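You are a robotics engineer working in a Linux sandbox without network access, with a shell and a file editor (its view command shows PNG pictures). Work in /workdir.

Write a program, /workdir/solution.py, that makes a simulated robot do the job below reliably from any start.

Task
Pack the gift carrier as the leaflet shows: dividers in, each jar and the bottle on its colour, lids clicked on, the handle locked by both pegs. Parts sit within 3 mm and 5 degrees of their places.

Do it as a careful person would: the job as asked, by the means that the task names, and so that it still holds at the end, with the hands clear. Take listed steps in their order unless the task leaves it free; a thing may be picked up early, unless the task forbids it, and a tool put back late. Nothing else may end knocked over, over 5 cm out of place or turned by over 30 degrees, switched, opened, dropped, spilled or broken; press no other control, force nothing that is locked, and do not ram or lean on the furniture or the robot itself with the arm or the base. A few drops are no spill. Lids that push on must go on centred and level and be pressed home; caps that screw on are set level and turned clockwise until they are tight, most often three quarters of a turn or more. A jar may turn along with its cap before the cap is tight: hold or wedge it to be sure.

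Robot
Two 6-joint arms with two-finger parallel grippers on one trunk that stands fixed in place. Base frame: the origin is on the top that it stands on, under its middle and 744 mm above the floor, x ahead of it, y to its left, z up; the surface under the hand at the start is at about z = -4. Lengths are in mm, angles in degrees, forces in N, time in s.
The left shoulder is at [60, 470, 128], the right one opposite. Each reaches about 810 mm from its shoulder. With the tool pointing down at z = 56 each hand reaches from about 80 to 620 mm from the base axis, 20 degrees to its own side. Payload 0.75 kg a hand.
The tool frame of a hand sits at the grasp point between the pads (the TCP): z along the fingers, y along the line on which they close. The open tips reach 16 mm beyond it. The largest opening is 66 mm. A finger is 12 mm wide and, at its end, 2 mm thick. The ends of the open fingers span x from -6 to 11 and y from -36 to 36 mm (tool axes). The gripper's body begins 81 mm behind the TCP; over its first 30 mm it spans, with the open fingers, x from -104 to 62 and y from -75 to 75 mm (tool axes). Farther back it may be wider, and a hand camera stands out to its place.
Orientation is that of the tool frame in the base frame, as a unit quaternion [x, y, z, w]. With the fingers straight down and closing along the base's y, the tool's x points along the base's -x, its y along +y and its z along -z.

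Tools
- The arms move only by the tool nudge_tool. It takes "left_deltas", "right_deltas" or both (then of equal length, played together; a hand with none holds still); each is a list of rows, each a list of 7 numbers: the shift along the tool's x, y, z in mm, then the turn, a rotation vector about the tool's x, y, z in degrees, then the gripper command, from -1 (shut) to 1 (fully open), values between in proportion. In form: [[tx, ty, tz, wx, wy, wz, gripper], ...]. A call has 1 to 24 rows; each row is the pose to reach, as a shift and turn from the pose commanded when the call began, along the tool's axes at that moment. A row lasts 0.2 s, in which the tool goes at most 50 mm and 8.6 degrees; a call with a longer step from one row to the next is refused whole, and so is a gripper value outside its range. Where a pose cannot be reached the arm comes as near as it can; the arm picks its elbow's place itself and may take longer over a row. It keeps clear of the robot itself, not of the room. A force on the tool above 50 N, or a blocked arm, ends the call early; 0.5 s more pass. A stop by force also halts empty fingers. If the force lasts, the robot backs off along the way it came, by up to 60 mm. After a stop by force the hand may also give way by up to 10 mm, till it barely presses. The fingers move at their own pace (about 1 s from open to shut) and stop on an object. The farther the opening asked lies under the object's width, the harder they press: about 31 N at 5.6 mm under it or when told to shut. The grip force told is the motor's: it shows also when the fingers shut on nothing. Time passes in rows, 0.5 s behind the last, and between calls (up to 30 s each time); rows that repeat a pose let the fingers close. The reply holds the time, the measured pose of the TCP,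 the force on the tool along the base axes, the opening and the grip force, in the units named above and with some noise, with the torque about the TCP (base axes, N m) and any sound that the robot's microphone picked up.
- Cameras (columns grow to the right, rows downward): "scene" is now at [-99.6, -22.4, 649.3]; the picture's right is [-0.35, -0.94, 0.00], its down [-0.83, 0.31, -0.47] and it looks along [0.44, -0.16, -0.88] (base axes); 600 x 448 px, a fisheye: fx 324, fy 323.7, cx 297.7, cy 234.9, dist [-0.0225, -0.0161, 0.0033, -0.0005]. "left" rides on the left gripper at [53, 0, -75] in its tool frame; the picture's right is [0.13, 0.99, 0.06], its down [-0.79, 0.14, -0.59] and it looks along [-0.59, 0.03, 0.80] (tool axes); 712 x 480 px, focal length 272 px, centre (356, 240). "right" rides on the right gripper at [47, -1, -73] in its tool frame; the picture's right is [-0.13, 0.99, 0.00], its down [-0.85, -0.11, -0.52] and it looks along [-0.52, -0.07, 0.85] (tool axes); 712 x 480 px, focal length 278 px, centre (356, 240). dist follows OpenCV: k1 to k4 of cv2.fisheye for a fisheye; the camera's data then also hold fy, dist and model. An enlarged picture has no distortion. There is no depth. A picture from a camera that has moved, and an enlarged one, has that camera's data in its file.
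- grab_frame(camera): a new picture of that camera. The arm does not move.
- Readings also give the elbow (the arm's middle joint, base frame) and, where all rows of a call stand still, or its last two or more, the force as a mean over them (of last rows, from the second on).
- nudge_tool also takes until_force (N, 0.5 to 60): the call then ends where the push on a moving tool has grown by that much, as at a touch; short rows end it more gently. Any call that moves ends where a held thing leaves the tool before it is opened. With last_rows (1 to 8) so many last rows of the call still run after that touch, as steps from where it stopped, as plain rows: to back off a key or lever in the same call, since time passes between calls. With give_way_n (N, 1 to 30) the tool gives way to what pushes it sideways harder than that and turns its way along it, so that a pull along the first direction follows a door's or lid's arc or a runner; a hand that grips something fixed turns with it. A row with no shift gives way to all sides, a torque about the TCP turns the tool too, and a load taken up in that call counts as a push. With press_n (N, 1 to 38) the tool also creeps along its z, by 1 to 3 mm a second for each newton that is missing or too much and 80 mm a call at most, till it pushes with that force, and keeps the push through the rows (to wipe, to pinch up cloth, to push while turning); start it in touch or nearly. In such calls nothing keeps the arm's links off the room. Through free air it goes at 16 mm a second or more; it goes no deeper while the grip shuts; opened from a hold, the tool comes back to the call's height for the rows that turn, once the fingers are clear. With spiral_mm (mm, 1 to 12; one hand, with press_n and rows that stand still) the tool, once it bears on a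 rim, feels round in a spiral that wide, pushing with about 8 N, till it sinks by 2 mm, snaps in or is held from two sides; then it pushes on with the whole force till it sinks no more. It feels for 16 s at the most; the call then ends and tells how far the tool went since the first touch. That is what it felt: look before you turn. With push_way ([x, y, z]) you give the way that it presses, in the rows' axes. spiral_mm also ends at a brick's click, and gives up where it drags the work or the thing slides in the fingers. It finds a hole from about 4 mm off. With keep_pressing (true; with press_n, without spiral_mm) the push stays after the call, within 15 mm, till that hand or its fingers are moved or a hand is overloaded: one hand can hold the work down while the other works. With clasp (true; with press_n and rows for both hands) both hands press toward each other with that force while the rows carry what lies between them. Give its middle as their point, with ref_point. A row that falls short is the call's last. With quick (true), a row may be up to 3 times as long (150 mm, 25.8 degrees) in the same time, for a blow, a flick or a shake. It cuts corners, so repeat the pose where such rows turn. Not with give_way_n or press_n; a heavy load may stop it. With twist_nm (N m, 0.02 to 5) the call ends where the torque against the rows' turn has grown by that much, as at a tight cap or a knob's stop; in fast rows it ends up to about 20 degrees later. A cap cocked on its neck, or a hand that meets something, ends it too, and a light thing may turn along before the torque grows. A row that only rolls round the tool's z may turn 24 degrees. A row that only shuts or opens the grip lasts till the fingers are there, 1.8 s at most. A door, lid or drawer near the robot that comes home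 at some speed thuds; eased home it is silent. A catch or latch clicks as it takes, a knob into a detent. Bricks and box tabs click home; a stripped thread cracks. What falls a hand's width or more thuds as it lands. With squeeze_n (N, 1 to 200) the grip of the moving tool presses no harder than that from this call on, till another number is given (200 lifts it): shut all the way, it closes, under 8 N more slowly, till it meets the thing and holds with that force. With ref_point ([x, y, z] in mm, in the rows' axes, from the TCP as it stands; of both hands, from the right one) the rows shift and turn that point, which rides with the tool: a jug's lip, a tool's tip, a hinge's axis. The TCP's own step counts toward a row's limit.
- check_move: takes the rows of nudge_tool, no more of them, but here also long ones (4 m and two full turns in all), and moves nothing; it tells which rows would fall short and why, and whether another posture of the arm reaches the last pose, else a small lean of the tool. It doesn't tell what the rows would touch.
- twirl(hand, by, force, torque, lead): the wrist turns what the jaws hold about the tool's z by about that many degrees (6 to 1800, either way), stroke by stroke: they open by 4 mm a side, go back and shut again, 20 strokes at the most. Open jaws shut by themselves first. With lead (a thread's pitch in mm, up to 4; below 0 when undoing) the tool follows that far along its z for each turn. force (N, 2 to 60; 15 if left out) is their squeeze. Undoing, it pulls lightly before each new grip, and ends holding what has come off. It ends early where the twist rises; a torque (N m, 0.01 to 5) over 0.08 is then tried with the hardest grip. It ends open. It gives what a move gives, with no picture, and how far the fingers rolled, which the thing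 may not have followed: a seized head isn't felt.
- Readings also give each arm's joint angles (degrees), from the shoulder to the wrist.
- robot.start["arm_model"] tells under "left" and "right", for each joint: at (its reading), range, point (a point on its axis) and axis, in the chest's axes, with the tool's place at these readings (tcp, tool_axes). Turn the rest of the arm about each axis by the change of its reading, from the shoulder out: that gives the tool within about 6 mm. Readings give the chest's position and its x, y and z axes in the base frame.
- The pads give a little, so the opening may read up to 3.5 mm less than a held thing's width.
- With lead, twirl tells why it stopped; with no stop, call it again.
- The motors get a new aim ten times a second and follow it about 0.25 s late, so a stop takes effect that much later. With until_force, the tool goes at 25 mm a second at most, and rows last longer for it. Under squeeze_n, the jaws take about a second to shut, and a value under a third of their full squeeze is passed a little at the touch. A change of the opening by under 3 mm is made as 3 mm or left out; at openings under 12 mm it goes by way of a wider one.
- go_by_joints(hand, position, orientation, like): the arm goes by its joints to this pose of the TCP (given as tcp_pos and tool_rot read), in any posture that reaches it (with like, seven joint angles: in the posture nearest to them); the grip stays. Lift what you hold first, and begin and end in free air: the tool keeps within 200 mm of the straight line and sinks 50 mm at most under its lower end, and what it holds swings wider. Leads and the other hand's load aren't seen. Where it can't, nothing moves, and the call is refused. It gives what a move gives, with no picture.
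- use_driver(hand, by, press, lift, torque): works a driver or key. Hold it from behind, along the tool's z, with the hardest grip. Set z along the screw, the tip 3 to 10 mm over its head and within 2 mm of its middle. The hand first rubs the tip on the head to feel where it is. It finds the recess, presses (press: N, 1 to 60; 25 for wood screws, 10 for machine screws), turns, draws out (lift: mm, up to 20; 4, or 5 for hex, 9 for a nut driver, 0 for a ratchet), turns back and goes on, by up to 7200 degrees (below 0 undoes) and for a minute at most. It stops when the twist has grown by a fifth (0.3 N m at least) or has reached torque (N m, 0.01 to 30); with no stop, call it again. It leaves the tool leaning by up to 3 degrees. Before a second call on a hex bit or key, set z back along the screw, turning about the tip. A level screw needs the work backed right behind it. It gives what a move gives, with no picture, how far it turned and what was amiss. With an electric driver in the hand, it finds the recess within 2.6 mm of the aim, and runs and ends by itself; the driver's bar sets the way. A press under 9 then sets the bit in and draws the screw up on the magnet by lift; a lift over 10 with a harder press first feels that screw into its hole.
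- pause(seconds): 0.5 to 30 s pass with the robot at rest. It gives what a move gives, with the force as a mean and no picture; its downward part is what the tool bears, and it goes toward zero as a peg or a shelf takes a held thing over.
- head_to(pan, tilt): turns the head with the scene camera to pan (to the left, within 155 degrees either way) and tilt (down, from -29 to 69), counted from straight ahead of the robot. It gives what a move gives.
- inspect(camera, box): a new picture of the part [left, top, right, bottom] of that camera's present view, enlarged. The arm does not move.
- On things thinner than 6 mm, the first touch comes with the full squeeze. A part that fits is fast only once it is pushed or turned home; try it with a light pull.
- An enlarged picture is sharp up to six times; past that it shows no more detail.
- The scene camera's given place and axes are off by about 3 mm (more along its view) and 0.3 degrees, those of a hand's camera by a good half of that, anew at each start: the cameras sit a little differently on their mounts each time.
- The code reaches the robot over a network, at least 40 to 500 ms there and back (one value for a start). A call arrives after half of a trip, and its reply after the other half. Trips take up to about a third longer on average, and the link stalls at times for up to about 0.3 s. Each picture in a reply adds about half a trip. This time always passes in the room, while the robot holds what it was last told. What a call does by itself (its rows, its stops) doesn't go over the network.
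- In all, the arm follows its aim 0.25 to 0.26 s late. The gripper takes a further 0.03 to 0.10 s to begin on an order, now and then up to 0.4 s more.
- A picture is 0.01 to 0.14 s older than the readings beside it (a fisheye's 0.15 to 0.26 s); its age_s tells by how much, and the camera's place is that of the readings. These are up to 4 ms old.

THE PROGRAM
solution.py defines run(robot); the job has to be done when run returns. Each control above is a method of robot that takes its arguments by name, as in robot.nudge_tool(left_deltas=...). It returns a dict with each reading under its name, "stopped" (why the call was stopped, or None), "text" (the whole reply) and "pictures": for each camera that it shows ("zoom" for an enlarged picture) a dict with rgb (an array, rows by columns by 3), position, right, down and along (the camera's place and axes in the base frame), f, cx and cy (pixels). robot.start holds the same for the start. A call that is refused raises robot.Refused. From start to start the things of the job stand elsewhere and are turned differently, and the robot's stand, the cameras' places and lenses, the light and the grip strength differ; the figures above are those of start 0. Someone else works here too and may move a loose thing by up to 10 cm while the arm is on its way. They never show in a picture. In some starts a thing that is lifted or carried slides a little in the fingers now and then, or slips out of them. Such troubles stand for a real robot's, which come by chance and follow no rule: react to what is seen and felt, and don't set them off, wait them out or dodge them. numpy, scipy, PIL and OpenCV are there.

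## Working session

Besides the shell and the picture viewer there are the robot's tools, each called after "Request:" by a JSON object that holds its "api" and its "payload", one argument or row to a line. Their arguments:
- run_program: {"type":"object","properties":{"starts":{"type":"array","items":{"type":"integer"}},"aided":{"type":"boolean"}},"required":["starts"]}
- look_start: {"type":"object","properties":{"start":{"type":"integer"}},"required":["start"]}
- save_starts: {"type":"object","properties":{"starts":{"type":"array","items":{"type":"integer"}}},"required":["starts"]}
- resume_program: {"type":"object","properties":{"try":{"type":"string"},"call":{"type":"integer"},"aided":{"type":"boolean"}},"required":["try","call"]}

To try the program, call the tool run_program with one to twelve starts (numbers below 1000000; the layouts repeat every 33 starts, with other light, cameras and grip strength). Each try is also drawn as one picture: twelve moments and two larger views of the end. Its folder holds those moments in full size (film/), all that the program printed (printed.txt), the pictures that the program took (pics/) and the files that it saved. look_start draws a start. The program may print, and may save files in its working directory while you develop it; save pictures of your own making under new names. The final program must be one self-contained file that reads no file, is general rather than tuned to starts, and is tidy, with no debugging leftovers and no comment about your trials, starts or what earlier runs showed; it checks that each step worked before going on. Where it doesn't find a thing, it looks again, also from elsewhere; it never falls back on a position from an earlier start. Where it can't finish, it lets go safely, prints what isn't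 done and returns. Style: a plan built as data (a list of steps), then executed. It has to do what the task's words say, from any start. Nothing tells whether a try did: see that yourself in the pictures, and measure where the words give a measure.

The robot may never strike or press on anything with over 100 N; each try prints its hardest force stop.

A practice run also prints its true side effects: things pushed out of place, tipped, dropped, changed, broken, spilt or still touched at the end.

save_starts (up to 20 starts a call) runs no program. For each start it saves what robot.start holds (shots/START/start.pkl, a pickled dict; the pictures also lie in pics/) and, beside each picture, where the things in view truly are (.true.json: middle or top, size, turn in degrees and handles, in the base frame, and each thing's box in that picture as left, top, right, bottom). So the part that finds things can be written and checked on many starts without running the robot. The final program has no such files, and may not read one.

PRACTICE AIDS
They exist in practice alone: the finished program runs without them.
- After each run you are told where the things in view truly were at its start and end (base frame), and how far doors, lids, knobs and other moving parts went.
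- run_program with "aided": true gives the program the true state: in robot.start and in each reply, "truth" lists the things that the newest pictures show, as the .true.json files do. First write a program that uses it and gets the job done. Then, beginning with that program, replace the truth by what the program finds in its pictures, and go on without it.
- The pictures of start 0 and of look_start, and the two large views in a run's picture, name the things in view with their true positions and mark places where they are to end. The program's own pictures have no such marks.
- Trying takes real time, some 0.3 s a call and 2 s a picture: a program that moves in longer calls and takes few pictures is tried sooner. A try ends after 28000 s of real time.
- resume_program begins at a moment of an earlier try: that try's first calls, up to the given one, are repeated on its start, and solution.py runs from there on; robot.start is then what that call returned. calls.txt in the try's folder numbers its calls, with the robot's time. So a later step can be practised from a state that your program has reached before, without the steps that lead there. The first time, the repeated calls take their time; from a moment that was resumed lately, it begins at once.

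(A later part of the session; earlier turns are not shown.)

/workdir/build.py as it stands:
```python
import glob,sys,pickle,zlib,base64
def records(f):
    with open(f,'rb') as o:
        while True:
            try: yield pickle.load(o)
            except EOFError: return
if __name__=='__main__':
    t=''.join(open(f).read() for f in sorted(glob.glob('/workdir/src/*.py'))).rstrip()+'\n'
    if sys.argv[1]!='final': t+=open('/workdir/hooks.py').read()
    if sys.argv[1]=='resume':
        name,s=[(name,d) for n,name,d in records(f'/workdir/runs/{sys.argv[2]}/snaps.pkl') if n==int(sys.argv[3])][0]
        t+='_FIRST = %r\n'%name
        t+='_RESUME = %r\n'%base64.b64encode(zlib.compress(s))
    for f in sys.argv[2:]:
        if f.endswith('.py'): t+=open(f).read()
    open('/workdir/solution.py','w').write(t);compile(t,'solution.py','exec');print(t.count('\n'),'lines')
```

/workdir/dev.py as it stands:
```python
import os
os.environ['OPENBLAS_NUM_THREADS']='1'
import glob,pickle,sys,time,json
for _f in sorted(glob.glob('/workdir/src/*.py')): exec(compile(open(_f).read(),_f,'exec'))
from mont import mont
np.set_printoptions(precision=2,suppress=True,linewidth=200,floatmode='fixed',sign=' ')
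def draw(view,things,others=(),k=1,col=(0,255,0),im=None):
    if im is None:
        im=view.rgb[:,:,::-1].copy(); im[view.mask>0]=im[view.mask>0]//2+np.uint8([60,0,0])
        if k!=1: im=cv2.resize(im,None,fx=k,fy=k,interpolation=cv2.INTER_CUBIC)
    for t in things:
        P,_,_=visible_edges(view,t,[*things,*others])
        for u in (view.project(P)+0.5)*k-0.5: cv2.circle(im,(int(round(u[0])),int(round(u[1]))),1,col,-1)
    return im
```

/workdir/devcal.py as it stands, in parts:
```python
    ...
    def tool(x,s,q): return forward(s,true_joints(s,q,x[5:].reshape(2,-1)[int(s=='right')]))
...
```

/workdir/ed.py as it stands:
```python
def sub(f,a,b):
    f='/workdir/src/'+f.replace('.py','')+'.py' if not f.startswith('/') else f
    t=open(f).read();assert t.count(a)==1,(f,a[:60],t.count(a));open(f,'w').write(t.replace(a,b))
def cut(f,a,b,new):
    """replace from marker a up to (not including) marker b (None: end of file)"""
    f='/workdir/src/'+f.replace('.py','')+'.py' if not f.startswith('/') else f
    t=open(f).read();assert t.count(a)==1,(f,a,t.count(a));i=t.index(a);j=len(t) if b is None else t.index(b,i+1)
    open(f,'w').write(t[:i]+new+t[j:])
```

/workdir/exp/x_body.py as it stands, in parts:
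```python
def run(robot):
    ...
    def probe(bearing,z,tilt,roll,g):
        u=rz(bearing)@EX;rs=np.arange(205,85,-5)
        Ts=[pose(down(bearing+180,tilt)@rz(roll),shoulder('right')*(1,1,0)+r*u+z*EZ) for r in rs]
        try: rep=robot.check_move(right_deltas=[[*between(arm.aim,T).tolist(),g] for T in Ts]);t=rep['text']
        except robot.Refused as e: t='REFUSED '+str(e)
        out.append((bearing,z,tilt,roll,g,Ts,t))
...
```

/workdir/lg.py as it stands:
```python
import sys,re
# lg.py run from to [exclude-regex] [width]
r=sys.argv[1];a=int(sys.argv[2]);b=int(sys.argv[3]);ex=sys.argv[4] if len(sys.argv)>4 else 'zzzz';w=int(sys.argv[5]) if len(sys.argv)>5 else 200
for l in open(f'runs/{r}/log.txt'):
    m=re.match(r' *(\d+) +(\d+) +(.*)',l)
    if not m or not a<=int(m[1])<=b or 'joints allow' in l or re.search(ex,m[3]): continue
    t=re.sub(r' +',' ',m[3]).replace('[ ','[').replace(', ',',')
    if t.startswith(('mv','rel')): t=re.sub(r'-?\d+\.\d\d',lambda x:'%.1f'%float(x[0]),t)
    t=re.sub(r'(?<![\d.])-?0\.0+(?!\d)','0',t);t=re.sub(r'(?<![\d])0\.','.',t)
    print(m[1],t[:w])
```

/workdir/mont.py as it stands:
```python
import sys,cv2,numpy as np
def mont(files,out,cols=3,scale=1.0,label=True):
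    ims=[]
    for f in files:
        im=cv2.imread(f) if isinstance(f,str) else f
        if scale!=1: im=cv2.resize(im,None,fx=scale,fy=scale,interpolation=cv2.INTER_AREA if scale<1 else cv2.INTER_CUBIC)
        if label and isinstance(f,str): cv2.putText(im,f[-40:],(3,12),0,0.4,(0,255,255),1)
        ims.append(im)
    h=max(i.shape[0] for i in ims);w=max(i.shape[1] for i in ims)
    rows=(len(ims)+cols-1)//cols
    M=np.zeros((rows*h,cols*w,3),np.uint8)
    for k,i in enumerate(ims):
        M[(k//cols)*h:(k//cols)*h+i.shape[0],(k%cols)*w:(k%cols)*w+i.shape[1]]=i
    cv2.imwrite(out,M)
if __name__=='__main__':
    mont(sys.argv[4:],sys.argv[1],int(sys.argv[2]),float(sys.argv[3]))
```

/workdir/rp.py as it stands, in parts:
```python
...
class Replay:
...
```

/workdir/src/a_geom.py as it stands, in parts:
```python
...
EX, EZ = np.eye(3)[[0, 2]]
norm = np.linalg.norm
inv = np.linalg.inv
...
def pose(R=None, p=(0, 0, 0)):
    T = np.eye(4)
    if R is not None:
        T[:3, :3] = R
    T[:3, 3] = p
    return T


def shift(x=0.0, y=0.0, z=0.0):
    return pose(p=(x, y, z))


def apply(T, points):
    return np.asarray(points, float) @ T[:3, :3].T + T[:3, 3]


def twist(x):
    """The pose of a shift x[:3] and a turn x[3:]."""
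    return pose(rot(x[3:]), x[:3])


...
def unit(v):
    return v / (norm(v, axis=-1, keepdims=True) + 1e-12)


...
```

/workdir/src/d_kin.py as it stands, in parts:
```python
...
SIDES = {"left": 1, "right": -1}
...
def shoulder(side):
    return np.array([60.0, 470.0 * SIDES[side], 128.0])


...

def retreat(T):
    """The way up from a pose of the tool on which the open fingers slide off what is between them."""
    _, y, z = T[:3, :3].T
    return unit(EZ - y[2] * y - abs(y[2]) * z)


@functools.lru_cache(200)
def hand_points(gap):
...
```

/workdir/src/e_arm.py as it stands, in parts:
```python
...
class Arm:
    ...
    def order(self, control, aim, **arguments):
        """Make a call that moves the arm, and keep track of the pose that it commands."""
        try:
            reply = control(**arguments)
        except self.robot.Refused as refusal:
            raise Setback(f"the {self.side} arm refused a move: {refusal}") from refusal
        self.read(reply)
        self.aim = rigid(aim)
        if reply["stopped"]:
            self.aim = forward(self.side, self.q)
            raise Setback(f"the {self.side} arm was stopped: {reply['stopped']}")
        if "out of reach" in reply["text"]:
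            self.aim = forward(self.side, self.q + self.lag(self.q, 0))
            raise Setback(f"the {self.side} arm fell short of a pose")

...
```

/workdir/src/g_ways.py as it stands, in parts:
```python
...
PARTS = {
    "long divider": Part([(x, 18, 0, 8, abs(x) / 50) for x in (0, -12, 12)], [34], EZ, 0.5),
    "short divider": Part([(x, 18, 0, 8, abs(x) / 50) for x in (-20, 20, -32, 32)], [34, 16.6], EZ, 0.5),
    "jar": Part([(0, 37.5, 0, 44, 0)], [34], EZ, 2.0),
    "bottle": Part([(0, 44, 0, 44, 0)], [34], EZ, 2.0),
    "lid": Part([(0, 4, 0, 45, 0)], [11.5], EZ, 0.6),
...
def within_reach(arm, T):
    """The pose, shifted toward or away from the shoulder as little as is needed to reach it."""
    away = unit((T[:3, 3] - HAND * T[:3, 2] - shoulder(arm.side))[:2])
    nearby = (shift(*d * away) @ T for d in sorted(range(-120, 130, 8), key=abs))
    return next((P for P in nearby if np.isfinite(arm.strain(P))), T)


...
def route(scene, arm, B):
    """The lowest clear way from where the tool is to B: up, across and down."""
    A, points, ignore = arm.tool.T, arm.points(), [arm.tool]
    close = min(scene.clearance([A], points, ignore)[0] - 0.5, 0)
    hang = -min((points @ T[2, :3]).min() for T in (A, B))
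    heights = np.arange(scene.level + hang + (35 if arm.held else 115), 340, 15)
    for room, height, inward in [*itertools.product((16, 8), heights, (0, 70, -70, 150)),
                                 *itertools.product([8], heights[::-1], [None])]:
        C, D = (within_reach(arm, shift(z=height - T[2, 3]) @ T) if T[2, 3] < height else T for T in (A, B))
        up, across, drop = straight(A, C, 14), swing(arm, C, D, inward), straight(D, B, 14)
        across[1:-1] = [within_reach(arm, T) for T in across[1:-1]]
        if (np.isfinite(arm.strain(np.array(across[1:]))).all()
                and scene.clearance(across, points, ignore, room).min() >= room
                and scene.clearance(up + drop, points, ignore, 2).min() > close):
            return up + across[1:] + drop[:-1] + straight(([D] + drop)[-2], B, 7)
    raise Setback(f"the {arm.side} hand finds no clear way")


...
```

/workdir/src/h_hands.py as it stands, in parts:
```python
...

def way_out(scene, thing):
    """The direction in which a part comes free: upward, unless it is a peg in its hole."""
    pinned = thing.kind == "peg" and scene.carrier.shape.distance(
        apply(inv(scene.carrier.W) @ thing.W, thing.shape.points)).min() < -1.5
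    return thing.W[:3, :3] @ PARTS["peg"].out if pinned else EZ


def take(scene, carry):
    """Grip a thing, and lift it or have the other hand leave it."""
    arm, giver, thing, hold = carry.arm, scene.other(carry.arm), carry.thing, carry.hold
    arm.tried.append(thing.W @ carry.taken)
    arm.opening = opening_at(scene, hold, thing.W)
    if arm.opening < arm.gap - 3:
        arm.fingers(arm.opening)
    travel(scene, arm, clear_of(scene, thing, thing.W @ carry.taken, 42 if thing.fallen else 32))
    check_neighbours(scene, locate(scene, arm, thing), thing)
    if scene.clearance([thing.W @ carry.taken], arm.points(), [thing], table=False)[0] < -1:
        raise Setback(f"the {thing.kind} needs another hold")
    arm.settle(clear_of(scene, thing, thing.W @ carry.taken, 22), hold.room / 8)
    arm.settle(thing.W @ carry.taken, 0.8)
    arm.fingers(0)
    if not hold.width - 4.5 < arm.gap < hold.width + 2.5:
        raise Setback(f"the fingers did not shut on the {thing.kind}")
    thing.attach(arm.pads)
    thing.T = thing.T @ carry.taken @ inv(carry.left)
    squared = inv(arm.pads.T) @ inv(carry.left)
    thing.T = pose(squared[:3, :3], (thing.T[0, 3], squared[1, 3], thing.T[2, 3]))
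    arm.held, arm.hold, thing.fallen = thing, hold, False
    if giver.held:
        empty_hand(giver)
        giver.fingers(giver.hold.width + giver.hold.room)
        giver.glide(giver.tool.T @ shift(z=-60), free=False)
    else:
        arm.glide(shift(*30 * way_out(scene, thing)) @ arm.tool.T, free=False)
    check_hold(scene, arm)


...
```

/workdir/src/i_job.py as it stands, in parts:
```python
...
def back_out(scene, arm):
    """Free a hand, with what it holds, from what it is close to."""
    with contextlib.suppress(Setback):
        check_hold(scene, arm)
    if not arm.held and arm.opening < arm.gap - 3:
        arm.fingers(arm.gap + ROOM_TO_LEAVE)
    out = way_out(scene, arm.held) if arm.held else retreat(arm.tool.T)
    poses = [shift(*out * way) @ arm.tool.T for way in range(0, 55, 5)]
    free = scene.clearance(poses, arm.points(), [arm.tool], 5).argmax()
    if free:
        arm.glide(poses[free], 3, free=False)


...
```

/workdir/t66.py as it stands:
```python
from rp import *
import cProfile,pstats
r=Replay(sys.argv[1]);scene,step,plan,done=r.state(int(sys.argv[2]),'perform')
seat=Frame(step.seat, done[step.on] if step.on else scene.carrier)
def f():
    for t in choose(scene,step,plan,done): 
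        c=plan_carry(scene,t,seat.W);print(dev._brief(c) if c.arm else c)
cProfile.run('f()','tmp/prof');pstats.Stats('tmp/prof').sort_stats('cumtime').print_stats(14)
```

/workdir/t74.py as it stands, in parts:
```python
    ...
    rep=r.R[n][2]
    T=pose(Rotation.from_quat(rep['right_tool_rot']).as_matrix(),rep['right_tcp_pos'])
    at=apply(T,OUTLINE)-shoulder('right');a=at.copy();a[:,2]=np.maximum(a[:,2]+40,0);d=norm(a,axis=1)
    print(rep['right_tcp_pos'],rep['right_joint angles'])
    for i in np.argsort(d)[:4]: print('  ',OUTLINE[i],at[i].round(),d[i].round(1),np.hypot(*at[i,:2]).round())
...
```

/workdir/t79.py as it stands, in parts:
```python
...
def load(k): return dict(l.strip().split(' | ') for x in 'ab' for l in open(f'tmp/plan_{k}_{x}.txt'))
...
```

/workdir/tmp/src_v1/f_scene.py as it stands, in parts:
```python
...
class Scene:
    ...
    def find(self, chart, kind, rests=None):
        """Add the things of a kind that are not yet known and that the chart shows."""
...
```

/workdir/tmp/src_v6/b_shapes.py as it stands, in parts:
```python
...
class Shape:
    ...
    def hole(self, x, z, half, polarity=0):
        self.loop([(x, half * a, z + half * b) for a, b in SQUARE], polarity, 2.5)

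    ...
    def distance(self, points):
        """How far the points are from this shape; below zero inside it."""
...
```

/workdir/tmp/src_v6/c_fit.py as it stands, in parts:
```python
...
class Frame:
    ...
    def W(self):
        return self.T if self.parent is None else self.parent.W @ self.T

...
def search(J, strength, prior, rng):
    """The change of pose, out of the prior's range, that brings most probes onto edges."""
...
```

```bash
cd /workdir && cat > t83.py <<'EOF'
from rp import *
for run in sys.argv[1:]:
    r=Replay(run)
    for n,(name,k,rep) in sorted(r.R.items()):
        if n and ('out of reach' in rep.get('text','') or rep.get('stopped')):
            t=rep['text'];i=t.find('out of reach')
            print(run,n,name,len(k.get('right_deltas',[])),t[max(0,i-150):i+260].replace('\n',' | ') if i>=0 else rep['stopped'])
            print('    ',rep['right_tcp_pos'],np.round(Rotation.from_quat(rep['right_tool_rot']).as_matrix()[:,2],2),np.round(Rotation.from_quat(rep['right_tool_rot']).as_matrix()[:,0],2),rep['right_joint angles'],rep['right_finger_gap'])
EOF
./py t83.py 046_start23 046_start56
```

```text
046_start23 596 nudge_tool 24 finger_gap: 28.0 | right_grip_force: 0.1 | right_joint angles: [78.4, -3.5, 0.0, 138.3, -15.1, 86.3, -13.8] | right_elbow: [68.1, -430.0, 431.0] | right hand out of reach, approached as far as the arm can: row 23 (row 23: the arm would meet the robot's body; short by 5.0 mm and 0.0 degrees) | right joints allow a turn about the tool's z of: [80.0, 0.0] | chest position: [-0.1, -0.1, 128.0] | chest axes: [[1.0, 0.0, 0.0],
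     [136.4, -355.8, 73.9] [ 0.13 -0.67 -0.73] [ 0.10 -0.72  0.68] [78.4, -3.5, 0.0, 138.3, -15.1, 86.3, -13.8] 28.0
046_start23 606 nudge_tool 24 _finger_gap: 28.0 | right_grip_force: 0.1 | right_joint angles: [71.3, -4.6, 0.0, 135.6, -11.0, 91.0, -9.6] | right_elbow: [71.0, -436.0, 431.9] | right hand out of reach, approached as far as the arm can: row 21 (row 21: the arm would meet the robot's body; short by 7.0 mm and 0.0 degrees) | right joints allow a turn about the tool's z of: [180.0, -160.0] | chest position: [-0.1, -0.1, 128.0] | chest axes: [[1.0, 0.0, 0
     [137.8, -358.6, 89.3] [-0.03 -0.68 -0.73] [-0.08 -0.73  0.68] [71.3, -4.6, 0.0, 135.6, -11.0, 91.0, -9.6] 28.0
046_start23 616 nudge_tool 24 inger_gap: 28.0 | right_grip_force: 0.1 | right_joint angles: [70.2, -10.6, 0.0, 137.7, -10.2, 87.9, -11.1] | right_elbow: [61.2, -466.9, 434.0] | right hand out of reach, approached as far as the arm can: row 20 (row 20: the arm would meet the robot's body; short by 11.0 mm and 0.0 degrees) | right joints allow a turn about the tool's z of: [180.0, -160.0] | chest position: [-0.1, -0.1, 128.0] | chest axes: [[1.0, 0.0, 
     [137.2, -359.9, 91.9] [-0.03 -0.59 -0.81] [-0.08 -0.80  0.59] [70.2, -10.6, 0.0, 137.7, -10.2, 87.9, -11.1] 28.0
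046_start23 626 nudge_tool 24 inger_gap: 28.0 | right_grip_force: 0.1 | right_joint angles: [77.0, -10.1, 0.0, 140.2, -14.2, 83.9, -16.2] | right_elbow: [61.1, -464.0, 433.8] | right hand out of reach, approached as far as the arm can: row 21 (row 21: the arm would meet the robot's body; short by 11.0 mm and 0.0 degrees) | right joints allow a turn about the tool's z of: [80.0, 0.0] | chest position: [-0.1, -0.1, 128.0] | chest axes: [[1.0, 0.0, 0.0]
     [136.0, -356.5, 79.7] [ 0.12 -0.58 -0.81] [ 0.12 -0.80  0.59] [77.0, -10.1, 0.0, 140.2, -14.2, 83.9, -16.2] 28.0
046_start23 636 nudge_tool 24 finger_gap: 28.0 | right_grip_force: 0.1 | right_joint angles: [78.8, -4.2, 0.0, 138.2, -15.2, 86.9, -13.6] | right_elbow: [67.0, -433.0, 432.2] | right hand out of reach, approached as far as the arm can: row 22 (row 22: the arm would meet the robot's body; short by 7.0 mm and 0.0 degrees) | right joints allow a turn about the tool's z of: [80.0, 0.0] | chest position: [-0.1, -0.1, 128.0] | chest axes: [[1.0, 0.0, 0.0],
     [135.9, -355.4, 77.0] [ 0.13 -0.67 -0.73] [ 0.10 -0.72  0.68] [78.8, -4.2, 0.0, 138.2, -15.2, 86.9, -13.6] 28.0
046_start23 646 nudge_tool 24 _finger_gap: 28.0 | right_grip_force: 0.0 | right_joint angles: [71.4, -3.8, 0.0, 136.0, -10.9, 89.9, -9.5] | right_elbow: [73.0, -433.0, 431.1] | right hand out of reach, approached as far as the arm can: row 21 (row 21: the arm would meet the robot's body; short by 3.0 mm and 0.0 degrees) | right joints allow a turn about the tool's z of: [60.0, 0.0] | chest position: [-0.1, -0.1, 128.0] | chest axes: [[1.0, 0.0, 0.0],
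     [137.5, -358.2, 84.5] [-0.03 -0.68 -0.73] [-0.08 -0.73  0.68] [71.4, -3.8, 0.0, 136.0, -10.9, 89.9, -9.5] 28.0
046_start23 656 nudge_tool 24 t_finger_gap: 50.0 | right_grip_force: 0.1 | right_joint angles: [43.2, -12.4, 0.0, 136.1, 8.5, 90.9, 17.2] | right_elbow: [56.0, -474.2, 434.0] | right hand out of reach, approached as far as the arm can: row 20 (row 20: the arm would meet the robot's body; short by 13.0 mm and 0.0 degrees) | right joints allow a turn about the tool's z of: [150.0, -190.0] | chest position: [-0.1, -0.1, 128.0] | chest axes: [[1.0, 0.0, 
     [135.4, -358.8, 104.8] [-0.51 -0.28 -0.81] [-0.75 -0.31  0.58] [43.2, -12.4, 0.0, 136.1, 8.5, 90.9, 17.2] 50.0
046_start23 666 nudge_tool 24 ht_finger_gap: 50.0 | right_grip_force: 0.0 | right_joint angles: [41.7, -6.0, 0.0, 134.4, 9.6, 92.9, 15.3] | right_elbow: [81.1, -450.9, 432.9] | right hand out of reach, approached as far as the arm can: row 20 (row 20: the arm would meet the robot's body; short by 5.0 mm and 0.0 degrees) | right joints allow a turn about the tool's z of: [160.0, -190.0] | chest position: [-0.1, -0.1, 128.0] | chest axes: [[1.0, 0.0, 0
     [137.0, -356.8, 98.4] [-0.60 -0.31 -0.74] [-0.69 -0.28  0.67] [41.7, -6.0, 0.0, 134.4, 9.6, 92.9, 15.3] 50.0
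046_start56 638 nudge_tool 24 finger_gap: 28.0 | right_grip_force: 0.0 | right_joint angles: [78.8, -2.4, 0.0, 138.9, -15.2, 84.7, -13.3] | right_elbow: [69.2, -424.0, 429.9] | right hand out of reach, approached as far as the arm can: row 23 (row 23: the arm would meet the robot's body; short by 12.0 mm and 0.0 degrees) | right joints allow a turn about the tool's z of: [80.0, 0.0] | chest position: [0.1, 0.2, 128.0] | chest axes: [[1.0, 0.0, 0.0], 
     [135.7, -355.5, 67.0] [ 0.13 -0.67 -0.73] [ 0.11 -0.72  0.68] [78.8, -2.4, 0.0, 138.9, -15.2, 84.7, -13.3] 28.0
046_start56 648 nudge_tool 24 _finger_gap: 28.0 | right_grip_force: 0.0 | right_joint angles: [71.8, -2.8, 0.0, 136.5, -10.7, 88.4, -8.9] | right_elbow: [74.1, -426.9, 431.1] | right hand out of reach, approached as far as the arm can: row 22 (row 22: the arm would meet the robot's body; short by 9.0 mm and 0.0 degrees) | right joints allow a turn about the tool's z of: [50.0, 0.0] | chest position: [0.1, 0.2, 128.0] | chest axes: [[1.0, 0.0, 0.0], [
     [136.1, -357.7, 77.5] [-0.03 -0.68 -0.73] [-0.08 -0.73  0.68] [71.8, -2.8, 0.0, 136.5, -10.7, 88.4, -8.9] 28.0
046_start56 658 nudge_tool 24 finger_gap: 28.0 | right_grip_force: 0.0 | right_joint angles: [70.2, -8.4, 0.0, 139.3, -10.3, 84.0, -10.5] | right_elbow: [65.1, -456.1, 433.9] | right hand out of reach, approached as far as the arm can: row 21 (row 21: the arm would meet the robot's body; short by 8.0 mm and 0.0 degrees) | right joints allow a turn about the tool's z of: [50.0, 0.0] | chest position: [0.1, 0.2, 128.0] | chest axes: [[1.0, 0.0, 0.0], [
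     [137.2, -359.5, 75.7] [-0.02 -0.59 -0.81] [-0.08 -0.81  0.59] [70.2, -8.4, 0.0, 139.3, -10.3, 84.0, -10.5] 28.0
046_start56 668 nudge_tool 24 inger_gap: 28.0 | right_grip_force: 0.1 | right_joint angles: [76.9, -10.5, 0.0, 140.1, -14.1, 84.4, -16.1] | right_elbow: [61.2, -466.2, 433.8] | right hand out of reach, approached as far as the arm can: row 21 (row 21: the arm would meet the robot's body; short by 14.0 mm and 0.0 degrees) | right joints allow a turn about the tool's z of: [80.0, 0.0] | chest position: [0.1, 0.2, 128.0] | chest axes: [[1.0, 0.0, 0.0], 
     [136.0, -356.9, 81.6] [ 0.11 -0.58 -0.81] [ 0.11 -0.80  0.59] [76.9, -10.5, 0.0, 140.1, -14.1, 84.4, -16.1] 28.0
046_start56 678 nudge_tool 24 finger_gap: 28.0 | right_grip_force: 0.0 | right_joint angles: [78.9, -3.1, 0.0, 138.6, -15.1, 85.9, -13.2] | right_elbow: [68.1, -427.1, 430.9] | right hand out of reach, approached as far as the arm can: row 22 (row 22: the arm would meet the robot's body; short by 3.0 mm and 0.0 degrees) | right joints allow a turn about the tool's z of: [80.0, 0.0] | chest position: [0.1, 0.2, 128.0] | chest axes: [[1.0, 0.0, 0.0], [
     [134.9, -356.0, 71.6] [ 0.13 -0.67 -0.73] [ 0.10 -0.72  0.69] [78.9, -3.1, 0.0, 138.6, -15.1, 85.9, -13.2] 28.0
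046_start56 688 nudge_tool 24 _finger_gap: 28.0 | right_grip_force: 0.1 | right_joint angles: [71.5, -2.6, 0.0, 136.5, -10.9, 88.0, -8.9] | right_elbow: [74.0, -427.2, 430.1] | right hand out of reach, approached as far as the arm can: row 22 (row 22: the arm would meet the robot's body; short by 6.0 mm and 0.0 degrees) | right joints allow a turn about the tool's z of: [50.0, 0.0] | chest position: [0.1, 0.2, 128.0] | chest axes: [[1.0, 0.0, 0.0], [
     [137.4, -358.1, 76.2] [-0.03 -0.68 -0.73] [-0.08 -0.73  0.68] [71.5, -2.6, 0.0, 136.5, -10.9, 88.0, -8.9] 28.0
046_start56 698 nudge_tool 24 t_finger_gap: 49.9 | right_grip_force: 0.1 | right_joint angles: [43.4, -13.2, 0.0, 136.0, 8.6, 91.3, 17.8] | right_elbow: [52.2, -477.2, 433.9] | right hand out of reach, approached as far as the arm can: row 20 (row 20: the arm would meet the robot's body; short by 12.0 mm and 0.0 degrees) | right joints allow a turn about the tool's z of: [150.0, -190.0] | chest position: [0.1, 0.2, 128.0] | chest axes: [[1.0, 0.0, 0.
     [135.0, -358.1, 107.6] [-0.51 -0.27 -0.82] [-0.76 -0.31  0.57] [43.4, -13.2, 0.0, 136.0, 8.6, 91.3, 17.8] 49.9
046_start56 708 nudge_tool 24 ht_finger_gap: 49.9 | right_grip_force: 0.1 | right_joint angles: [41.4, -6.4, 0.0, 134.7, 9.4, 92.6, 15.2] | right_elbow: [79.0, -453.1, 432.9] | right hand out of reach, approached as far as the arm can: row 20 (row 20: the arm would meet the robot's body; short by 5.0 mm and 0.0 degrees) | right joints allow a turn about the tool's z of: [160.0, -160.0] | chest position: [0.1, 0.2, 128.0] | chest axes: [[1.0, 0.0, 0.0
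     [137.4, -358.1, 97.8] [-0.59 -0.31 -0.74] [-0.69 -0.28  0.67] [41.4, -6.4, 0.0, 134.7, 9.4, 92.6, 15.2] 49.9
```

```bash
cd /workdir && python3 lg.py 046_start23 594 608 zzz 260; cat > t84.py <<'EOF'
from rp import *
r=Replay('046_start23')
for n in (596,606,616,656):
    name,k,rep=r.R[n];prev=r.R[n-1][2]
    A=pose(Rotation.from_quat(prev['right_tool_rot']).as_matrix(),prev['right_tcp_pos'])
    print(n,rep['right_tcp_pos'],rep['t']-prev['t'])
    for i,d in enumerate(k['right_deltas'],1):
        T=A@twist(np.array(d[:6]))
        if i>13: print('   ',i,T[:3,3].round(),round(norm(T[:2,3]-shoulder('right')[:2])))
EOF
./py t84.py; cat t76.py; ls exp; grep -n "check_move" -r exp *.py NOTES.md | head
```

```text
594 >measure peg@[282,-71,11] right
594 fit [592,593,594] peg .85/114 | peg[-.3 .1 -.1 -.1 1.1 0]
594 fit [592,593,594] peg .85/114 carrier .86/561 | peg[0 -.1 0 0 .8 .1] carrier[0 0 0 0 0 0] tool[-.1 0 -.2 0 0 .1]
594 MEASURED peg .7 1.1 [-.71 -.17 -.87] [.46 -.79 -.64] seat [-115,0]
594 >perform peg 2
594 >take right peg@[127,-352,-9] cost 39.9 tilt 40 [150.0,0] q[79,7,143,-16,72,-10]
595 fingers 27.7 28.0
596 TEXT right hand out of reach,approached as far as the arm can: row 23 (row 23: the arm would meet the robot's body; short by 5.0 mm and 0 degrees)
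596 mv 26 [129.7 -352.4 38.5] miss [2.1 4.6 29.9] [0 .1 -.2] gap 28.0
596 SETBACK the right arm fell short of a pose
596 >recover
598 mv 22 [310.0 -370.0 320.0] miss [-2.1 2.2 -1.9] [-.6 0 0] gap 28.0
605 fit [601,604,605] carrier .86/446 | carrier[.1 -.2 0 0 0 0]
605 scene carrier@[288,44,-8] leaflet@[540,-38,-8] peg@[127,-352,-9] rack@[317,262,-8]
605 >search_table
605 >perform peg 2
605 >take right peg@[127,-352,-9] cost 40.8 tilt 40 [150.0,0] q[71,8,141,-11,73,-7]
606 TEXT right hand out of reach,approached as far as the arm can: row 21 (row 21: the arm would meet the robot's body; short by 7.0 mm and 0 degrees)
606 mv 25 [132.2 -352.3 38.5] miss [2.2 2.4 45.5] [-.1 -.1 -.1] gap 28.0
606 SETBACK the right arm fell short of a pose
606 >recover
608 mv 20 [310.0 -370.0 320.0] miss [-2.2 1.7 -4.0] [-.5 0 -.2] gap 28.0
596 [136.4, -355.8, 73.9] 5.2999999999999545
    14 [ 176.00 -279.00  125.00] 223
    15 [ 166.00 -297.00  126.00] 203
    16 [ 156.00 -314.00  127.00] 183
    17 [ 145.00 -332.00  128.00] 163
    18 [ 135.00 -349.00  129.00] 143
    19 [ 134.00 -351.00  114.00] 140
    20 [ 134.00 -354.00  102.00] 138
    21 [ 134.00 -356.00   90.00] 136
    22 [ 134.00 -359.00   78.00] 133
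    23 [ 133.00 -362.00   65.00] 131
    24 [ 132.00 -364.00   53.00] 128
from rp import *
r=Replay('044_start23');scene,step,plan,done=r.state(612,'perform')
thing=scene.loose('peg')[0];arm=scene.arms[1];T=thing.W;print(T[:3,3],heading(T),arm.offsets)
for hold in upright_holds('peg',scene.scale):
    G=T@hold.T;q=arm.joints(G);pts=hand_points(opening_at(scene,hold,T))
    rs=[]
    for h in (0,20,40,60):
        Rd=forward('right',arm.joints(shift(z=h)@G));at=apply(Rd,pts)-shoulder('right')*(1,1,0)
        k=(at[:,2]>15)&(at[:,2]<92);rs.append(np.hypot(*at[k,:2].T).min())
    if min(rs)>105: print('w%.0f'%hold.width,'dir',(G[:3,2]).round(2),'r',np.round(rs),'strain %.1f'%strain('right',q,6),'%.1f'%arm.strain(G,6,110),'clear',scene.clearance([shift(z=h)@G for h in (0,20,40,60)],pts,[thing],table=False).round(),'cost %.1f'%reach_cost(scene,arm,thing,hold,T)[0],q.round())
e1.py
e2.py
e3.py
e4.py
e5.py
lib0.py
x_body.py
x_peg.py
exp/x_body.py:11:        try: rep=robot.check_move(right_deltas=[[*between(arm.aim,T).tolist(),g] for T in Ts]);t=rep['text']Traceback (most recent call last):
  File "/workdir/t84.py", line 5, in <module>
    A=pose(Rotation.from_quat(prev['right_tool_rot']).as_matrix(),prev['right_tcp_pos'])
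                              ~~~~^^^^^^^^^^^^^^^^^^
KeyError: 'right_tool_rot'
```

View /workdir/runs/046_start23/film.png

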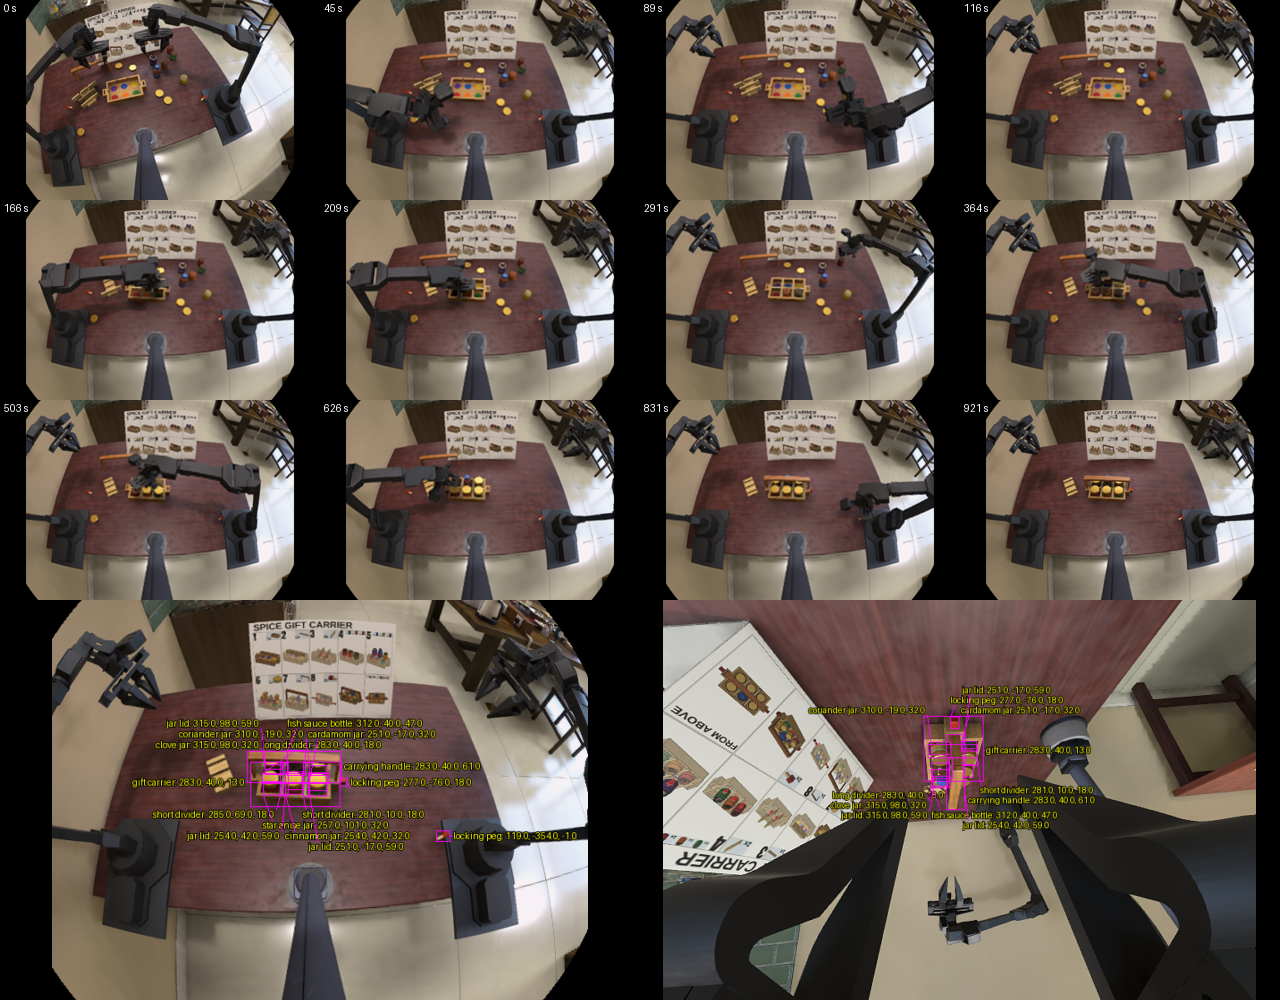

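```bash
cd /workdir && cat exp/x_body.py; cat runs/045_start23/printed.txt | cut -c1-220 | head -70; cat build.py; grep -n "def crowding" -B2 -A8 tmp/src_v6/d_kin.py
```

```text
def run(robot):
    import pickle
    out=[]
    arms=[Arm(robot,s) for s in SIDES]
    for a in arms: a.go_home_by_joints()
    arm=arms[1]
    def probe(bearing,z,tilt,roll,g):
        u=rz(bearing)@EX;rs=np.arange(205,85,-5)
        Ts=[pose(down(bearing+180,tilt)@rz(roll),shoulder('right')*(1,1,0)+r*u+z*EZ) for r in rs]
        try: rep=robot.check_move(right_deltas=[[*between(arm.aim,T).tolist(),g] for T in Ts]);t=rep['text']
        except robot.Refused as e: t='REFUSED '+str(e)
        out.append((bearing,z,tilt,roll,g,Ts,t))
    for opening in (66,20):
        arm.fingers(opening);g=2*opening/66-1
        for bearing in range(0,140,15):
            for z in (10,50,90,130):
                probe(bearing,z,30,180,g)
            probe(bearing,10,30,90,g)
            if opening==20:
                for z in (10,60,110):
                    probe(bearing,z,0,180,g);probe(bearing,z,0,90,g)
    pickle.dump(out,open('probe.pkl','wb'))
    print(out[0][-1][:600])
right hand would fall short: row 20, 21, 22, 23, 24 (row 20: the arm would meet the robot's body; short by 5.0 mm and 0.0 degrees; no clear posture reaches the last pose from here)
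import glob,sys,pickle,zlib,base64
def records(f):
    with open(f,'rb') as o:
        while True:
            try: yield pickle.load(o)
            except EOFError: return
if __name__=='__main__':
    t=''.join(open(f).read() for f in sorted(glob.glob('/workdir/src/*.py'))).rstrip()+'\n'
    if sys.argv[1]!='final': t+=open('/workdir/hooks.py').read()
    if sys.argv[1]=='resume':
        name,s=[(name,d) for n,name,d in records(f'/workdir/runs/{sys.argv[2]}/snaps.pkl') if n==int(sys.argv[3])][0]
        t+='_FIRST = %r\n'%name
        t+='_RESUME = %r\n'%base64.b64encode(zlib.compress(s))
    for f in sys.argv[2:]:
        if f.endswith('.py'): t+=open(f).read()
    open('/workdir/solution.py','w').write(t);compile(t,'solution.py','exec');print(t.count('\n'),'lines')
```

```bash
cd /workdir && cat > t85.py <<'EOF'
from dev import *
import re,collections
out=pickle.load(open('runs/045_start23/probe.pkl','rb'));tab=collections.defaultdict(dict)
for bearing,z,tilt,roll,g,Ts,t in out:
    m=re.search(r'\(row (\d+): ([^;]*)',t)
    tab[(round(g,1),tilt,roll,z)][bearing]=(f"{205-5*(int(m[1])-2):4d}"+('b' if 'body' in m[2] else '?')) if m else '  ok '
print(' '*22,*[f'{b:5d}' for b in range(0,140,15)])
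for k in sorted(tab): print(f'{str(k):22s}',*tab[k].values())
EOF
./py t85.py
```

```text
                           0    15    30    45    60    75    90   105   120   135
(-0.4, 0, 90, 10)       185b  190b  190b  190b  185b  180b  185b  190b  190b  185b
(-0.4, 0, 90, 60)       140b  145b  145b  145b  140b  135b  140b  145b  145b  145b
(-0.4, 0, 90, 110)       ok    ok    ok    ok    ok    ok    ok    ok    ok   115b
(-0.4, 0, 180, 10)      165b  165b  170b  170b  165b  160b  165b  170b  170b  180b
(-0.4, 0, 180, 60)      130b  130b  130b  135b  130b  125b  130b  130b  130b  135b
(-0.4, 0, 180, 110)      ok    ok    ok    ok    ok    ok    ok    ok    95b  115b
(-0.4, 30, 90, 10)      125b  130b  130b  130b  130b  120b  125b  130b  130b  130b
(-0.4, 30, 180, 10)     115b  120b  120b  120b  120b  110b  115b  120b  120b  145b
(-0.4, 30, 180, 50)     125b  130b  135b  135b  130b  120b  125b  130b  130b  130b
(-0.4, 30, 180, 90)     125b  130b  135b  135b  130b  120b  125b  130b  130b  130b
(-0.4, 30, 180, 130)     ok    ok    ok    ok    ok    ok    ok    ok    ok    ok 
(1.0, 30, 90, 10)       145b  150b  155b  155b  150b  140b  145b  150b  150b  210b
(1.0, 30, 180, 10)      115b  115b  115b  115b  115b  110b  115b  110b  110b  210b
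(1.0, 30, 180, 50)      130b  130b  130b  130b  130b  125b  125b  125b  125b  150b
(1.0, 30, 180, 90)      130b  130b  130b  130b  130b  125b  125b  125b  125b  135b
(1.0, 30, 180, 130)      ok    ok    ok    ok    ok    ok    ok    ok    ok    ok 
```

```bash
cd /workdir && cat > e76.py <<'EOF'
from ed import *
cut('d_kin','def retreat(T):','@functools.lru_cache(200)','''def upward(T):
    """The way up from a pose of the tool; beside an arm's foot it slants away from that, along the pads."""
    away = min(((T[:3, 3] - shoulder(side)) * (1, 1, 0) for side in SIDES), key=norm)
    slant = unit(away) * np.clip((170 - norm(away)) / 40, 0, 0.8)
    return EZ + slant - slant @ T[:3, 1] * T[:3, 1]


def retreat(T):
    """The way up on which the open fingers slide off what is between them."""
    _, y, z = T[:3, :3].T
    return unit(upward(T) - y[2] * y - abs(y[2]) * z)


''')
sub('g_ways','''        C, D = (within_reach(arm, shift(z=height - T[2, 3]) @ T) if T[2, 3] < height else T for T in (A, B))
''','''        C, D = (within_reach(arm, shift(*upward(T) * (height - T[2, 3])) @ T) if T[2, 3] < height else T
                for T in (A, B))
''')
cut('h_hands','def way_out(scene, thing):','def take(','''def way_out(scene, arm):
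    """The direction in which the held part comes free: upward, unless it is a peg in its hole."""
    thing = arm.held
    pinned = thing.kind == "peg" and scene.carrier.shape.distance(
        apply(inv(scene.carrier.W) @ thing.W, thing.shape.points)).min() < -1.5
    return thing.W[:3, :3] @ PARTS["peg"].out if pinned else upward(arm.tool.T)


''')
sub('h_hands','way_out(scene, thing))','way_out(scene, arm))')
sub('i_job','way_out(scene, arm.held)','way_out(scene, arm)')
EOF
python3 e76.py && grep -n "way_out\|upward(" src/*.py hooks.py && grep -n "def unit" -A3 src/a_geom.py && python3 build.py dev && ./py t66.py 046_start23 594 | head -3; python3 build.py resume 046_start23 594; ./py lint.py
```

```text
src/d_kin.py:105:def upward(T):
src/d_kin.py:115:    return unit(upward(T) - y[2] * y - abs(y[2]) * z)
src/g_ways.py:256:        C, D = (within_reach(arm, shift(*upward(T) * (height - T[2, 3])) @ T) if T[2, 3] < height else T
src/h_hands.py:98:def way_out(scene, arm):
src/h_hands.py:103:    return thing.W[:3, :3] @ PARTS["peg"].out if pinned else upward(arm.tool.T)
src/h_hands.py:132:        arm.glide(shift(*30 * way_out(scene, arm)) @ arm.tool.T, free=False)
src/i_job.py:125:    out = way_out(scene, arm) if arm.held else retreat(arm.tool.T)
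87:def unit(v):
88-    return v / (norm(v, axis=-1, keepdims=True) + 1e-12)
89-
90-
2547 lines
right peg@[127, -352, -9] cost 27.9 tilt 40 [150.0, 0.0] q[79, 7, 143, -16, 72, -10]
Tue Jan  5 15:38:05 2027    tmp/prof

2549 lines
```

Request:
{"api": "resume_program", "payload": {
  "try": "046_start23",
  "call": 594,
  "aided": true
}}

```text
start 23: the program ran to its end; ended at 874 s after 63 calls; force stops 0; side effects: none; picture: runs/047_start23/film.png
truly, at the start (base frame, mm): gift carrier middle [283.0, 41.0, 13.0], turned -93.0 degrees; long divider middle [349.0, 275.0, 12.0], turned -65.0 degrees; short divider middle [313.0, 258.0, 12.0], turned 116.0 degrees; short divider middle [278.0, 241.0, 12.0], turned 116.0 degrees; star anise jar middle [493.0, -294.0, 22.0], turned -120.0 degrees; cinnamon jar middle [374.0, -216.0, 22.0], turned -100.0 degrees; cardamom jar middle [431.0, -291.0, 22.0], turned -138.0 degrees; clove jar middle [426.0, -161.0, 22.0], turned -142.0 degrees; coriander jar middle [250.0, -283.0, 22.0], turned -127.0 degrees; fish sauce bottle middle [330.0, -155.0, 38.0], turned -100.0 degrees; carrying handle middle [447.0, 208.0, 53.0], turned -87.0 degrees; locking peg middle [119.0, -354.0, -1.0], turned -68.0 degrees; locking peg middle [279.0, 388.0, -1.0], turned 72.0 degrees; jar lid middle [213.0, -134.0, -1.0], turned -79.0 degrees; jar lid middle [162.0, -163.0, -1.0], turned -76.0 degrees; jar lid middle [117.0, 321.0, -1.0], turned 103.0 degrees
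truly, at the end (base frame, mm): gift carrier middle [283.0, 40.0, 13.0], turned -93.0 degrees; long divider middle [283.0, 40.0, 18.0], turned -93.0 degrees; short divider middle [282.0, 10.0, 18.0], turned 177.0 degrees; short divider middle [285.0, 69.0, 18.0], turned 177.0 degrees; star anise jar middle [257.0, 101.0, 32.0], turned -70.0 degrees; cinnamon jar middle [254.0, 42.0, 32.0], turned -95.0 degrees; cardamom jar middle [251.0, -17.0, 32.0], turned -117.0 degrees; clove jar middle [315.0, 98.0, 32.0], turned 177.0 degrees; coriander jar middle [310.0, -19.0, 32.0], turned -122.0 degrees; fish sauce bottle middle [313.0, 39.0, 47.0], turned -103.0 degrees; carrying handle middle [283.0, 40.0, 61.0], turned -93.0 degrees; locking peg middle [290.0, 156.0, 18.0], turned 87.0 degrees; locking peg middle [277.0, -76.0, 18.0], turned -93.0 degrees; jar lid middle [251.0, -17.0, 59.0], turned -82.0 degrees; jar lid middle [254.0, 42.0, 59.0], turned -106.0 degrees; jar lid middle [315.0, 98.0, 59.0], turned -40.0 degrees
calls 63 cpu 7
```

```bash
cd /workdir && python3 lg.py 047_start23 0 22 'fit' 220; cat runs/047_start23/printed.txt; cat hooks.py | head -120
```

```text
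0 >perform peg 2
0 >take right peg@[127,-352,-9] cost 27.9 tilt 40 [150.0,0] q[79,7,143,-16,72,-10]
1 fingers 27.7 28.0
3 mv 26 [126.3 -331.0 43.2] miss [.9 .2 .6] [0 0 -.3] gap 28.0
3 >locate right peg@[127,-352,-9]
5 mv 2 [127.5 -335.9 35.5] miss [.1 .2 -1.1] [-.1 .1 .1] gap 28.0
6 mv 6 [130.0 -352.1 8.8] miss [-.5 .6 .6] [-.1 0 .1] gap 28.0
7 mv 1 [130.0 -352.1 8.8] miss [-.6 -.2 -.2] [0 0 0] gap 28.0
8 fingers 0 14.6
9 mv 6 [126.9 -334.1 38.7] miss [-.6 -1.9 -.9] [-.2 .3 .1] gap 14.6
9 >set_down right
11 mv 27 [150.5 -.5 22.8] miss [.4 -.6 .9] [.1 0 .2] gap 14.6
11 >watch right
13 rel [1.9 .8 15.3 -.2 -1.9 .5] pads [-2.1 .3 -.8 .4 -1.8 -.2] fix [0 0 0 0 0 0]
14 mv 5 [151.3 -1.4 15.1] miss [-.2 .5 .3] [.2 .1 0] gap 14.6
15 mv 5 [152.1 -1.5 6.8] miss [-.5 .2 2.2] [.3 .1 .3] gap 14.6
16 mv 2 [151.6 -1.4 8.9] miss [0 0 .1] [-.1 0 -.1] gap 14.6
16 >let_go right
17 fingers 22.7 22.6
18 mv 6 [151.4 -1.4 39.4] miss [-.3 .6 1.8] [.4 -.1 .1] gap 22.6
18 >locate right peg@[149,0,-9]
19 >take left peg@[150,1,-8] cost 11.9 tilt 12 seat q[-75,41,70,-10,80,155]
21 mv 29 [310.0 -370.0 320.0] miss [1.2 .9 -1.4] [.1 .2 -.2] gap 22.6
calls 63 cpu 7


# ================= DEV HOOKS (not part of the final program)
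import pickle as _pk, io as _io, time as _tm, traceback as _tb, os as _os, base64 as _b64, zlib as _zl
np.set_printoptions(precision=2, suppress=True, linewidth=250, floatmode='fixed', sign=' ')
class _S: n = 0; t = 0.0; depth = 0; replies = []; scene = None; out = 'log.txt'; fits = 0; save = True; state = None; heard = ''
def _log(*a):
    with open(_S.out, 'a') as f: print('%4d %5.0f' % (_S.n, _S.t), ' ' * _S.depth, *a, file=f)
class _Rob:
    def __init__(s, r): s._r = r; s.start = r.start; s.Refused = r.Refused
    def __getattr__(s, name):
        def call(**k):
            r = getattr(s._r, name)(**k); _S.n += 1; _S.t = r.get('t', _S.t)
            slim = {a: b for a, b in r.items() if a != 'pictures'}
            slim['pictures'] = {c: {a: b for a, b in p.items() if a != 'rgb'} for c, p in r.get('pictures', {}).items()}
            for p in r.get('pictures', {}).values(): p['n'] = _S.n
            if _S.save:
                with open('replies.pkl', 'ab') as f: _pk.dump((_S.n, name, k, slim), f)
            if 'head pan, tilt' in r['text']:
                extra = [l for l in r['text'].split('\n') if l.strip() and not l.startswith(('t:', 'left_', 'right_', 'chest', 'head pan')) and 'joints allow' not in l]
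                if extra: _log('TEXT', ' | '.join(extra)[:300])
            return r
        return call
def _dump(obj):
    class P(_pk.Pickler):
        def persistent_id(s, o):
            if isinstance(o, type) and globals().get(o.__name__) is o: return ('cls', o.__name__)
            if isinstance(o, _Rob): return ('robot',)
            if type(o) is type(_dump):
                for k, v in globals().items():
                    if v is o: return ('cls', k)
            if isinstance(o, np.ndarray) and o.dtype == np.uint8: return ('zeros', o.shape)
            if isinstance(o, Shape):
                for k, b in SHAPES.items():
                    if b.tangents is o.tangents: return ('shape', k, float(o.bounds()[1, 2] / b.bounds()[1, 2]))
    f = _io.BytesIO(); P(f, 4).dump(obj); return f.getvalue()
def _load(data, robot):
    class U(_pk.Unpickler):
        def persistent_load(s, p):
            return {'cls': lambda: globals()[p[1]], 'robot': lambda: robot, 'zeros': lambda: np.zeros(p[1], np.uint8), 'shape': lambda: SHAPES[p[1]].scaled(p[2])}[p[0]]()
    return U(_io.BytesIO(data)).load()
def _brief(x):
    if isinstance(x, Thing): return '%s@%s' % (x.kind, x.W[:3, 3].round().astype(int).tolist())
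    if isinstance(x, Arm): return x.side
    if isinstance(x, Step): return x.name
    if isinstance(x, Carry): return '%s %s cost %.1f tilt %.0f %s q%s' % (x.arm.side, _brief(x.thing), x.cost, 180 - lean(x.taken), 'seat' if x.place is None else x.place[:2, 3].round().tolist(), x.arm.joints(x.thing.W @ x.taken).round().astype(int).tolist())
    return ''
def _wrap(name, after=None):
    if name not in globals(): return
    f = globals()[name]
    def g(*a, **k):
        _log('>' + name, *[b for b in map(_brief, a) if b])
        if _S.save and not any(isinstance(x, list) and x and isinstance(x[0], View) for x in a):
            with open('snaps.pkl', 'ab') as o: _pk.dump((_S.n, name, _dump((a, k, _S.state))), o)
        _S.depth += 1
        try: r = f(*a, **k)
        except Setback as e:
            if not hasattr(e, 'told'): _log('SETBACK', e); e.told = 1
            raise
        finally: _S.depth -= 1
        if after: after(r, *a)
        return r
    globals()[name] = g
def _frame_name(fr):
    if isinstance(fr, Thing): return fr.kind
    for a in _S.scene.arms:
        for n in ('tool', 'pads', 'camera'):
            if getattr(a, n) is fr: return n
    return 'head' if fr is _S.scene.head else 'frame'
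_fit = fit
def fit(views, things, priors, others=(), coarse=True):
    before = {f: f.T.copy() for f in priors}
    r = _fit(views, things, priors, others, coarse)
    if not _S.fits:
        _log('fit', [v.n for v in views], ' '.join('%s %.2f/%d' % (t.kind, *s) for t, s in r[1].items()), '|', ' '.join('%s%s' % (_frame_name(f), between(T, f.T).round(1).tolist()) for f, T in before.items()).replace(', ', ' '))
    return r
def _patch(cls, name, before=None, after=None):
    f = getattr(cls, name)
    def g(*a, **k):
        if before: before(*a, **k)
        try: return f(*a, **k)
        finally:
            if after: after(*a, **k)
    setattr(cls, name, g)
_patch(View, '__init__', lambda s, p, fr: setattr(s, 'n', p.get('n', 0)))
_patch(Scene, '__init__', lambda s, *a: setattr(_S, 'scene', s))
def _quiet(d): return lambda *a, **k: setattr(_S, 'fits', _S.fits + d)
for _n in ('update', 'add_best'): _patch(Scene, _n, _quiet(1), _quiet(-1))
_patch(Scene, 'update', None, lambda s, *a, **k: _log('scene', ' '.join(_brief(t).replace(' ', '') + ('h%.0f' % t.hue if t.kind == 'jar' else '') + ('L%.0f' % lean(t.W) if lean(t.W) > 8 else '') for t in s.things[1:] if t.parent is None)))
_patch(Scene, 'calibrate', None, lambda s, looks, v: _log('calib', len(looks), 'k %.4f' % s.scale, s.carrier.T[:3, 3], *[(a.offsets, between(a.told_mount, a.camera.T), a.footing[:3, 3]) for a in s.arms],
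    'res', np.std([between(s.carrier.T @ c, a.footing @ forward(a.side, q + a.offsets) @ a.camera.T) for a, q, c, _ in looks], axis=0)))
_patch(Arm, 'move', None, lambda s, poses, push=(0, 0, 0), free=True: _log('mv', len(poses), poses[-1][:3, 3].round(1), 'miss', s.tool.T[:3, 3] - poses[-1][:3, 3], rotvec(s.tool.T @ inv(poses[-1])), 'gap', s.gap, *(['push', np.array(push)] if norm(push) else [])))
_patch(Arm, 'fingers', None, lambda s, o: _log('fingers %.1f' % o, s.gap))
def _rel(r, scene, arm, seat, *a): _log('  rel', between(seat.W, arm.held.W), 'pads', between(shift(*PAD), arm.pads.T), 'fix', between(arm.model(arm.q), arm.tool.T))
_wrap('watch', _rel)
def _meas(r, scene, views, thing, *a):
    m = shift(*thing.shape.bounds().mean(0)); S_ = nearest_like(thing, thing.seat)
    _log('  MEASURED', thing.kind, '%.1f %.1f' % r, (thing.T @ m)[:3, 3] - (S_ @ m)[:3, 3], between(S_, thing.T)[3:], 'seat', thing.seat.T[:2, 3].round().astype(int).tolist())
_wrap('measure', _meas)
_wrap('make_plan', lambda r, *a: _log('hues', [round(s.hue) for s in r if s.hue is not None]))
for _n in ('perform', 'take', 'locate', 'slot_in', 'stand_in', 'click_on', 'pin_in', 'set_down', 'let_go', 'recover', 'search_table', 'review', 'put_aside', 'hold_out'): _wrap(_n)
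Scene.shaken = False; Thing.sought = 0; Scene.lost = {}; Scene.rng = np.random.default_rng(0); Arm.tried = []; Thing.fallen = False; Thing.doubts = 0; Arm.hold = Hold(0, np.eye(4), 44, 12)
def _snap_fallen(s, thing):
    _log('>find_fallen', _brief(thing)); s.lost = s.lost
    if _S.save:
        with open('snaps.pkl', 'ab') as o: _pk.dump((_S.n, 'find_fallen', _dump(((s, thing), {}, _S.state))), o)
_patch(Scene, 'find_fallen', _snap_fallen, lambda s, t: _log('  FOUND' if t not in s.lost else '  NOT FOUND', t.kind, apply(t.W, t.shape.bounds().mean(0)).round(), 'lean %.0f' % lean(t.W)))
_execute = execute
def execute(*a):
    _S.state = a; _S.scene = a[0]
    return _execute(*a)
_run = run
def run(robot):
    robot = _Rob(robot); t0 = _tm.process_time()
    with open('replies.pkl', 'ab') as f: _pk.dump((0, 'start', {}, dict(robot.start, pictures={c: {a: b for a, b in p.items() if a != 'rgb'} for c, p in robot.start.get('pictures', {}).items()})), f)
    try:
        if _RESUME:
            st = _S.state = _load(_zl.decompress(_b64.b64decode(_RESUME)), robot)[2]; _S.scene = st[0]
            for a in st[0].arms: a.hand = Thing('hand', hand_shape(), np.eye(4), a.tool)
            if _FIRST in ('recover', 'find_fallen'):
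```

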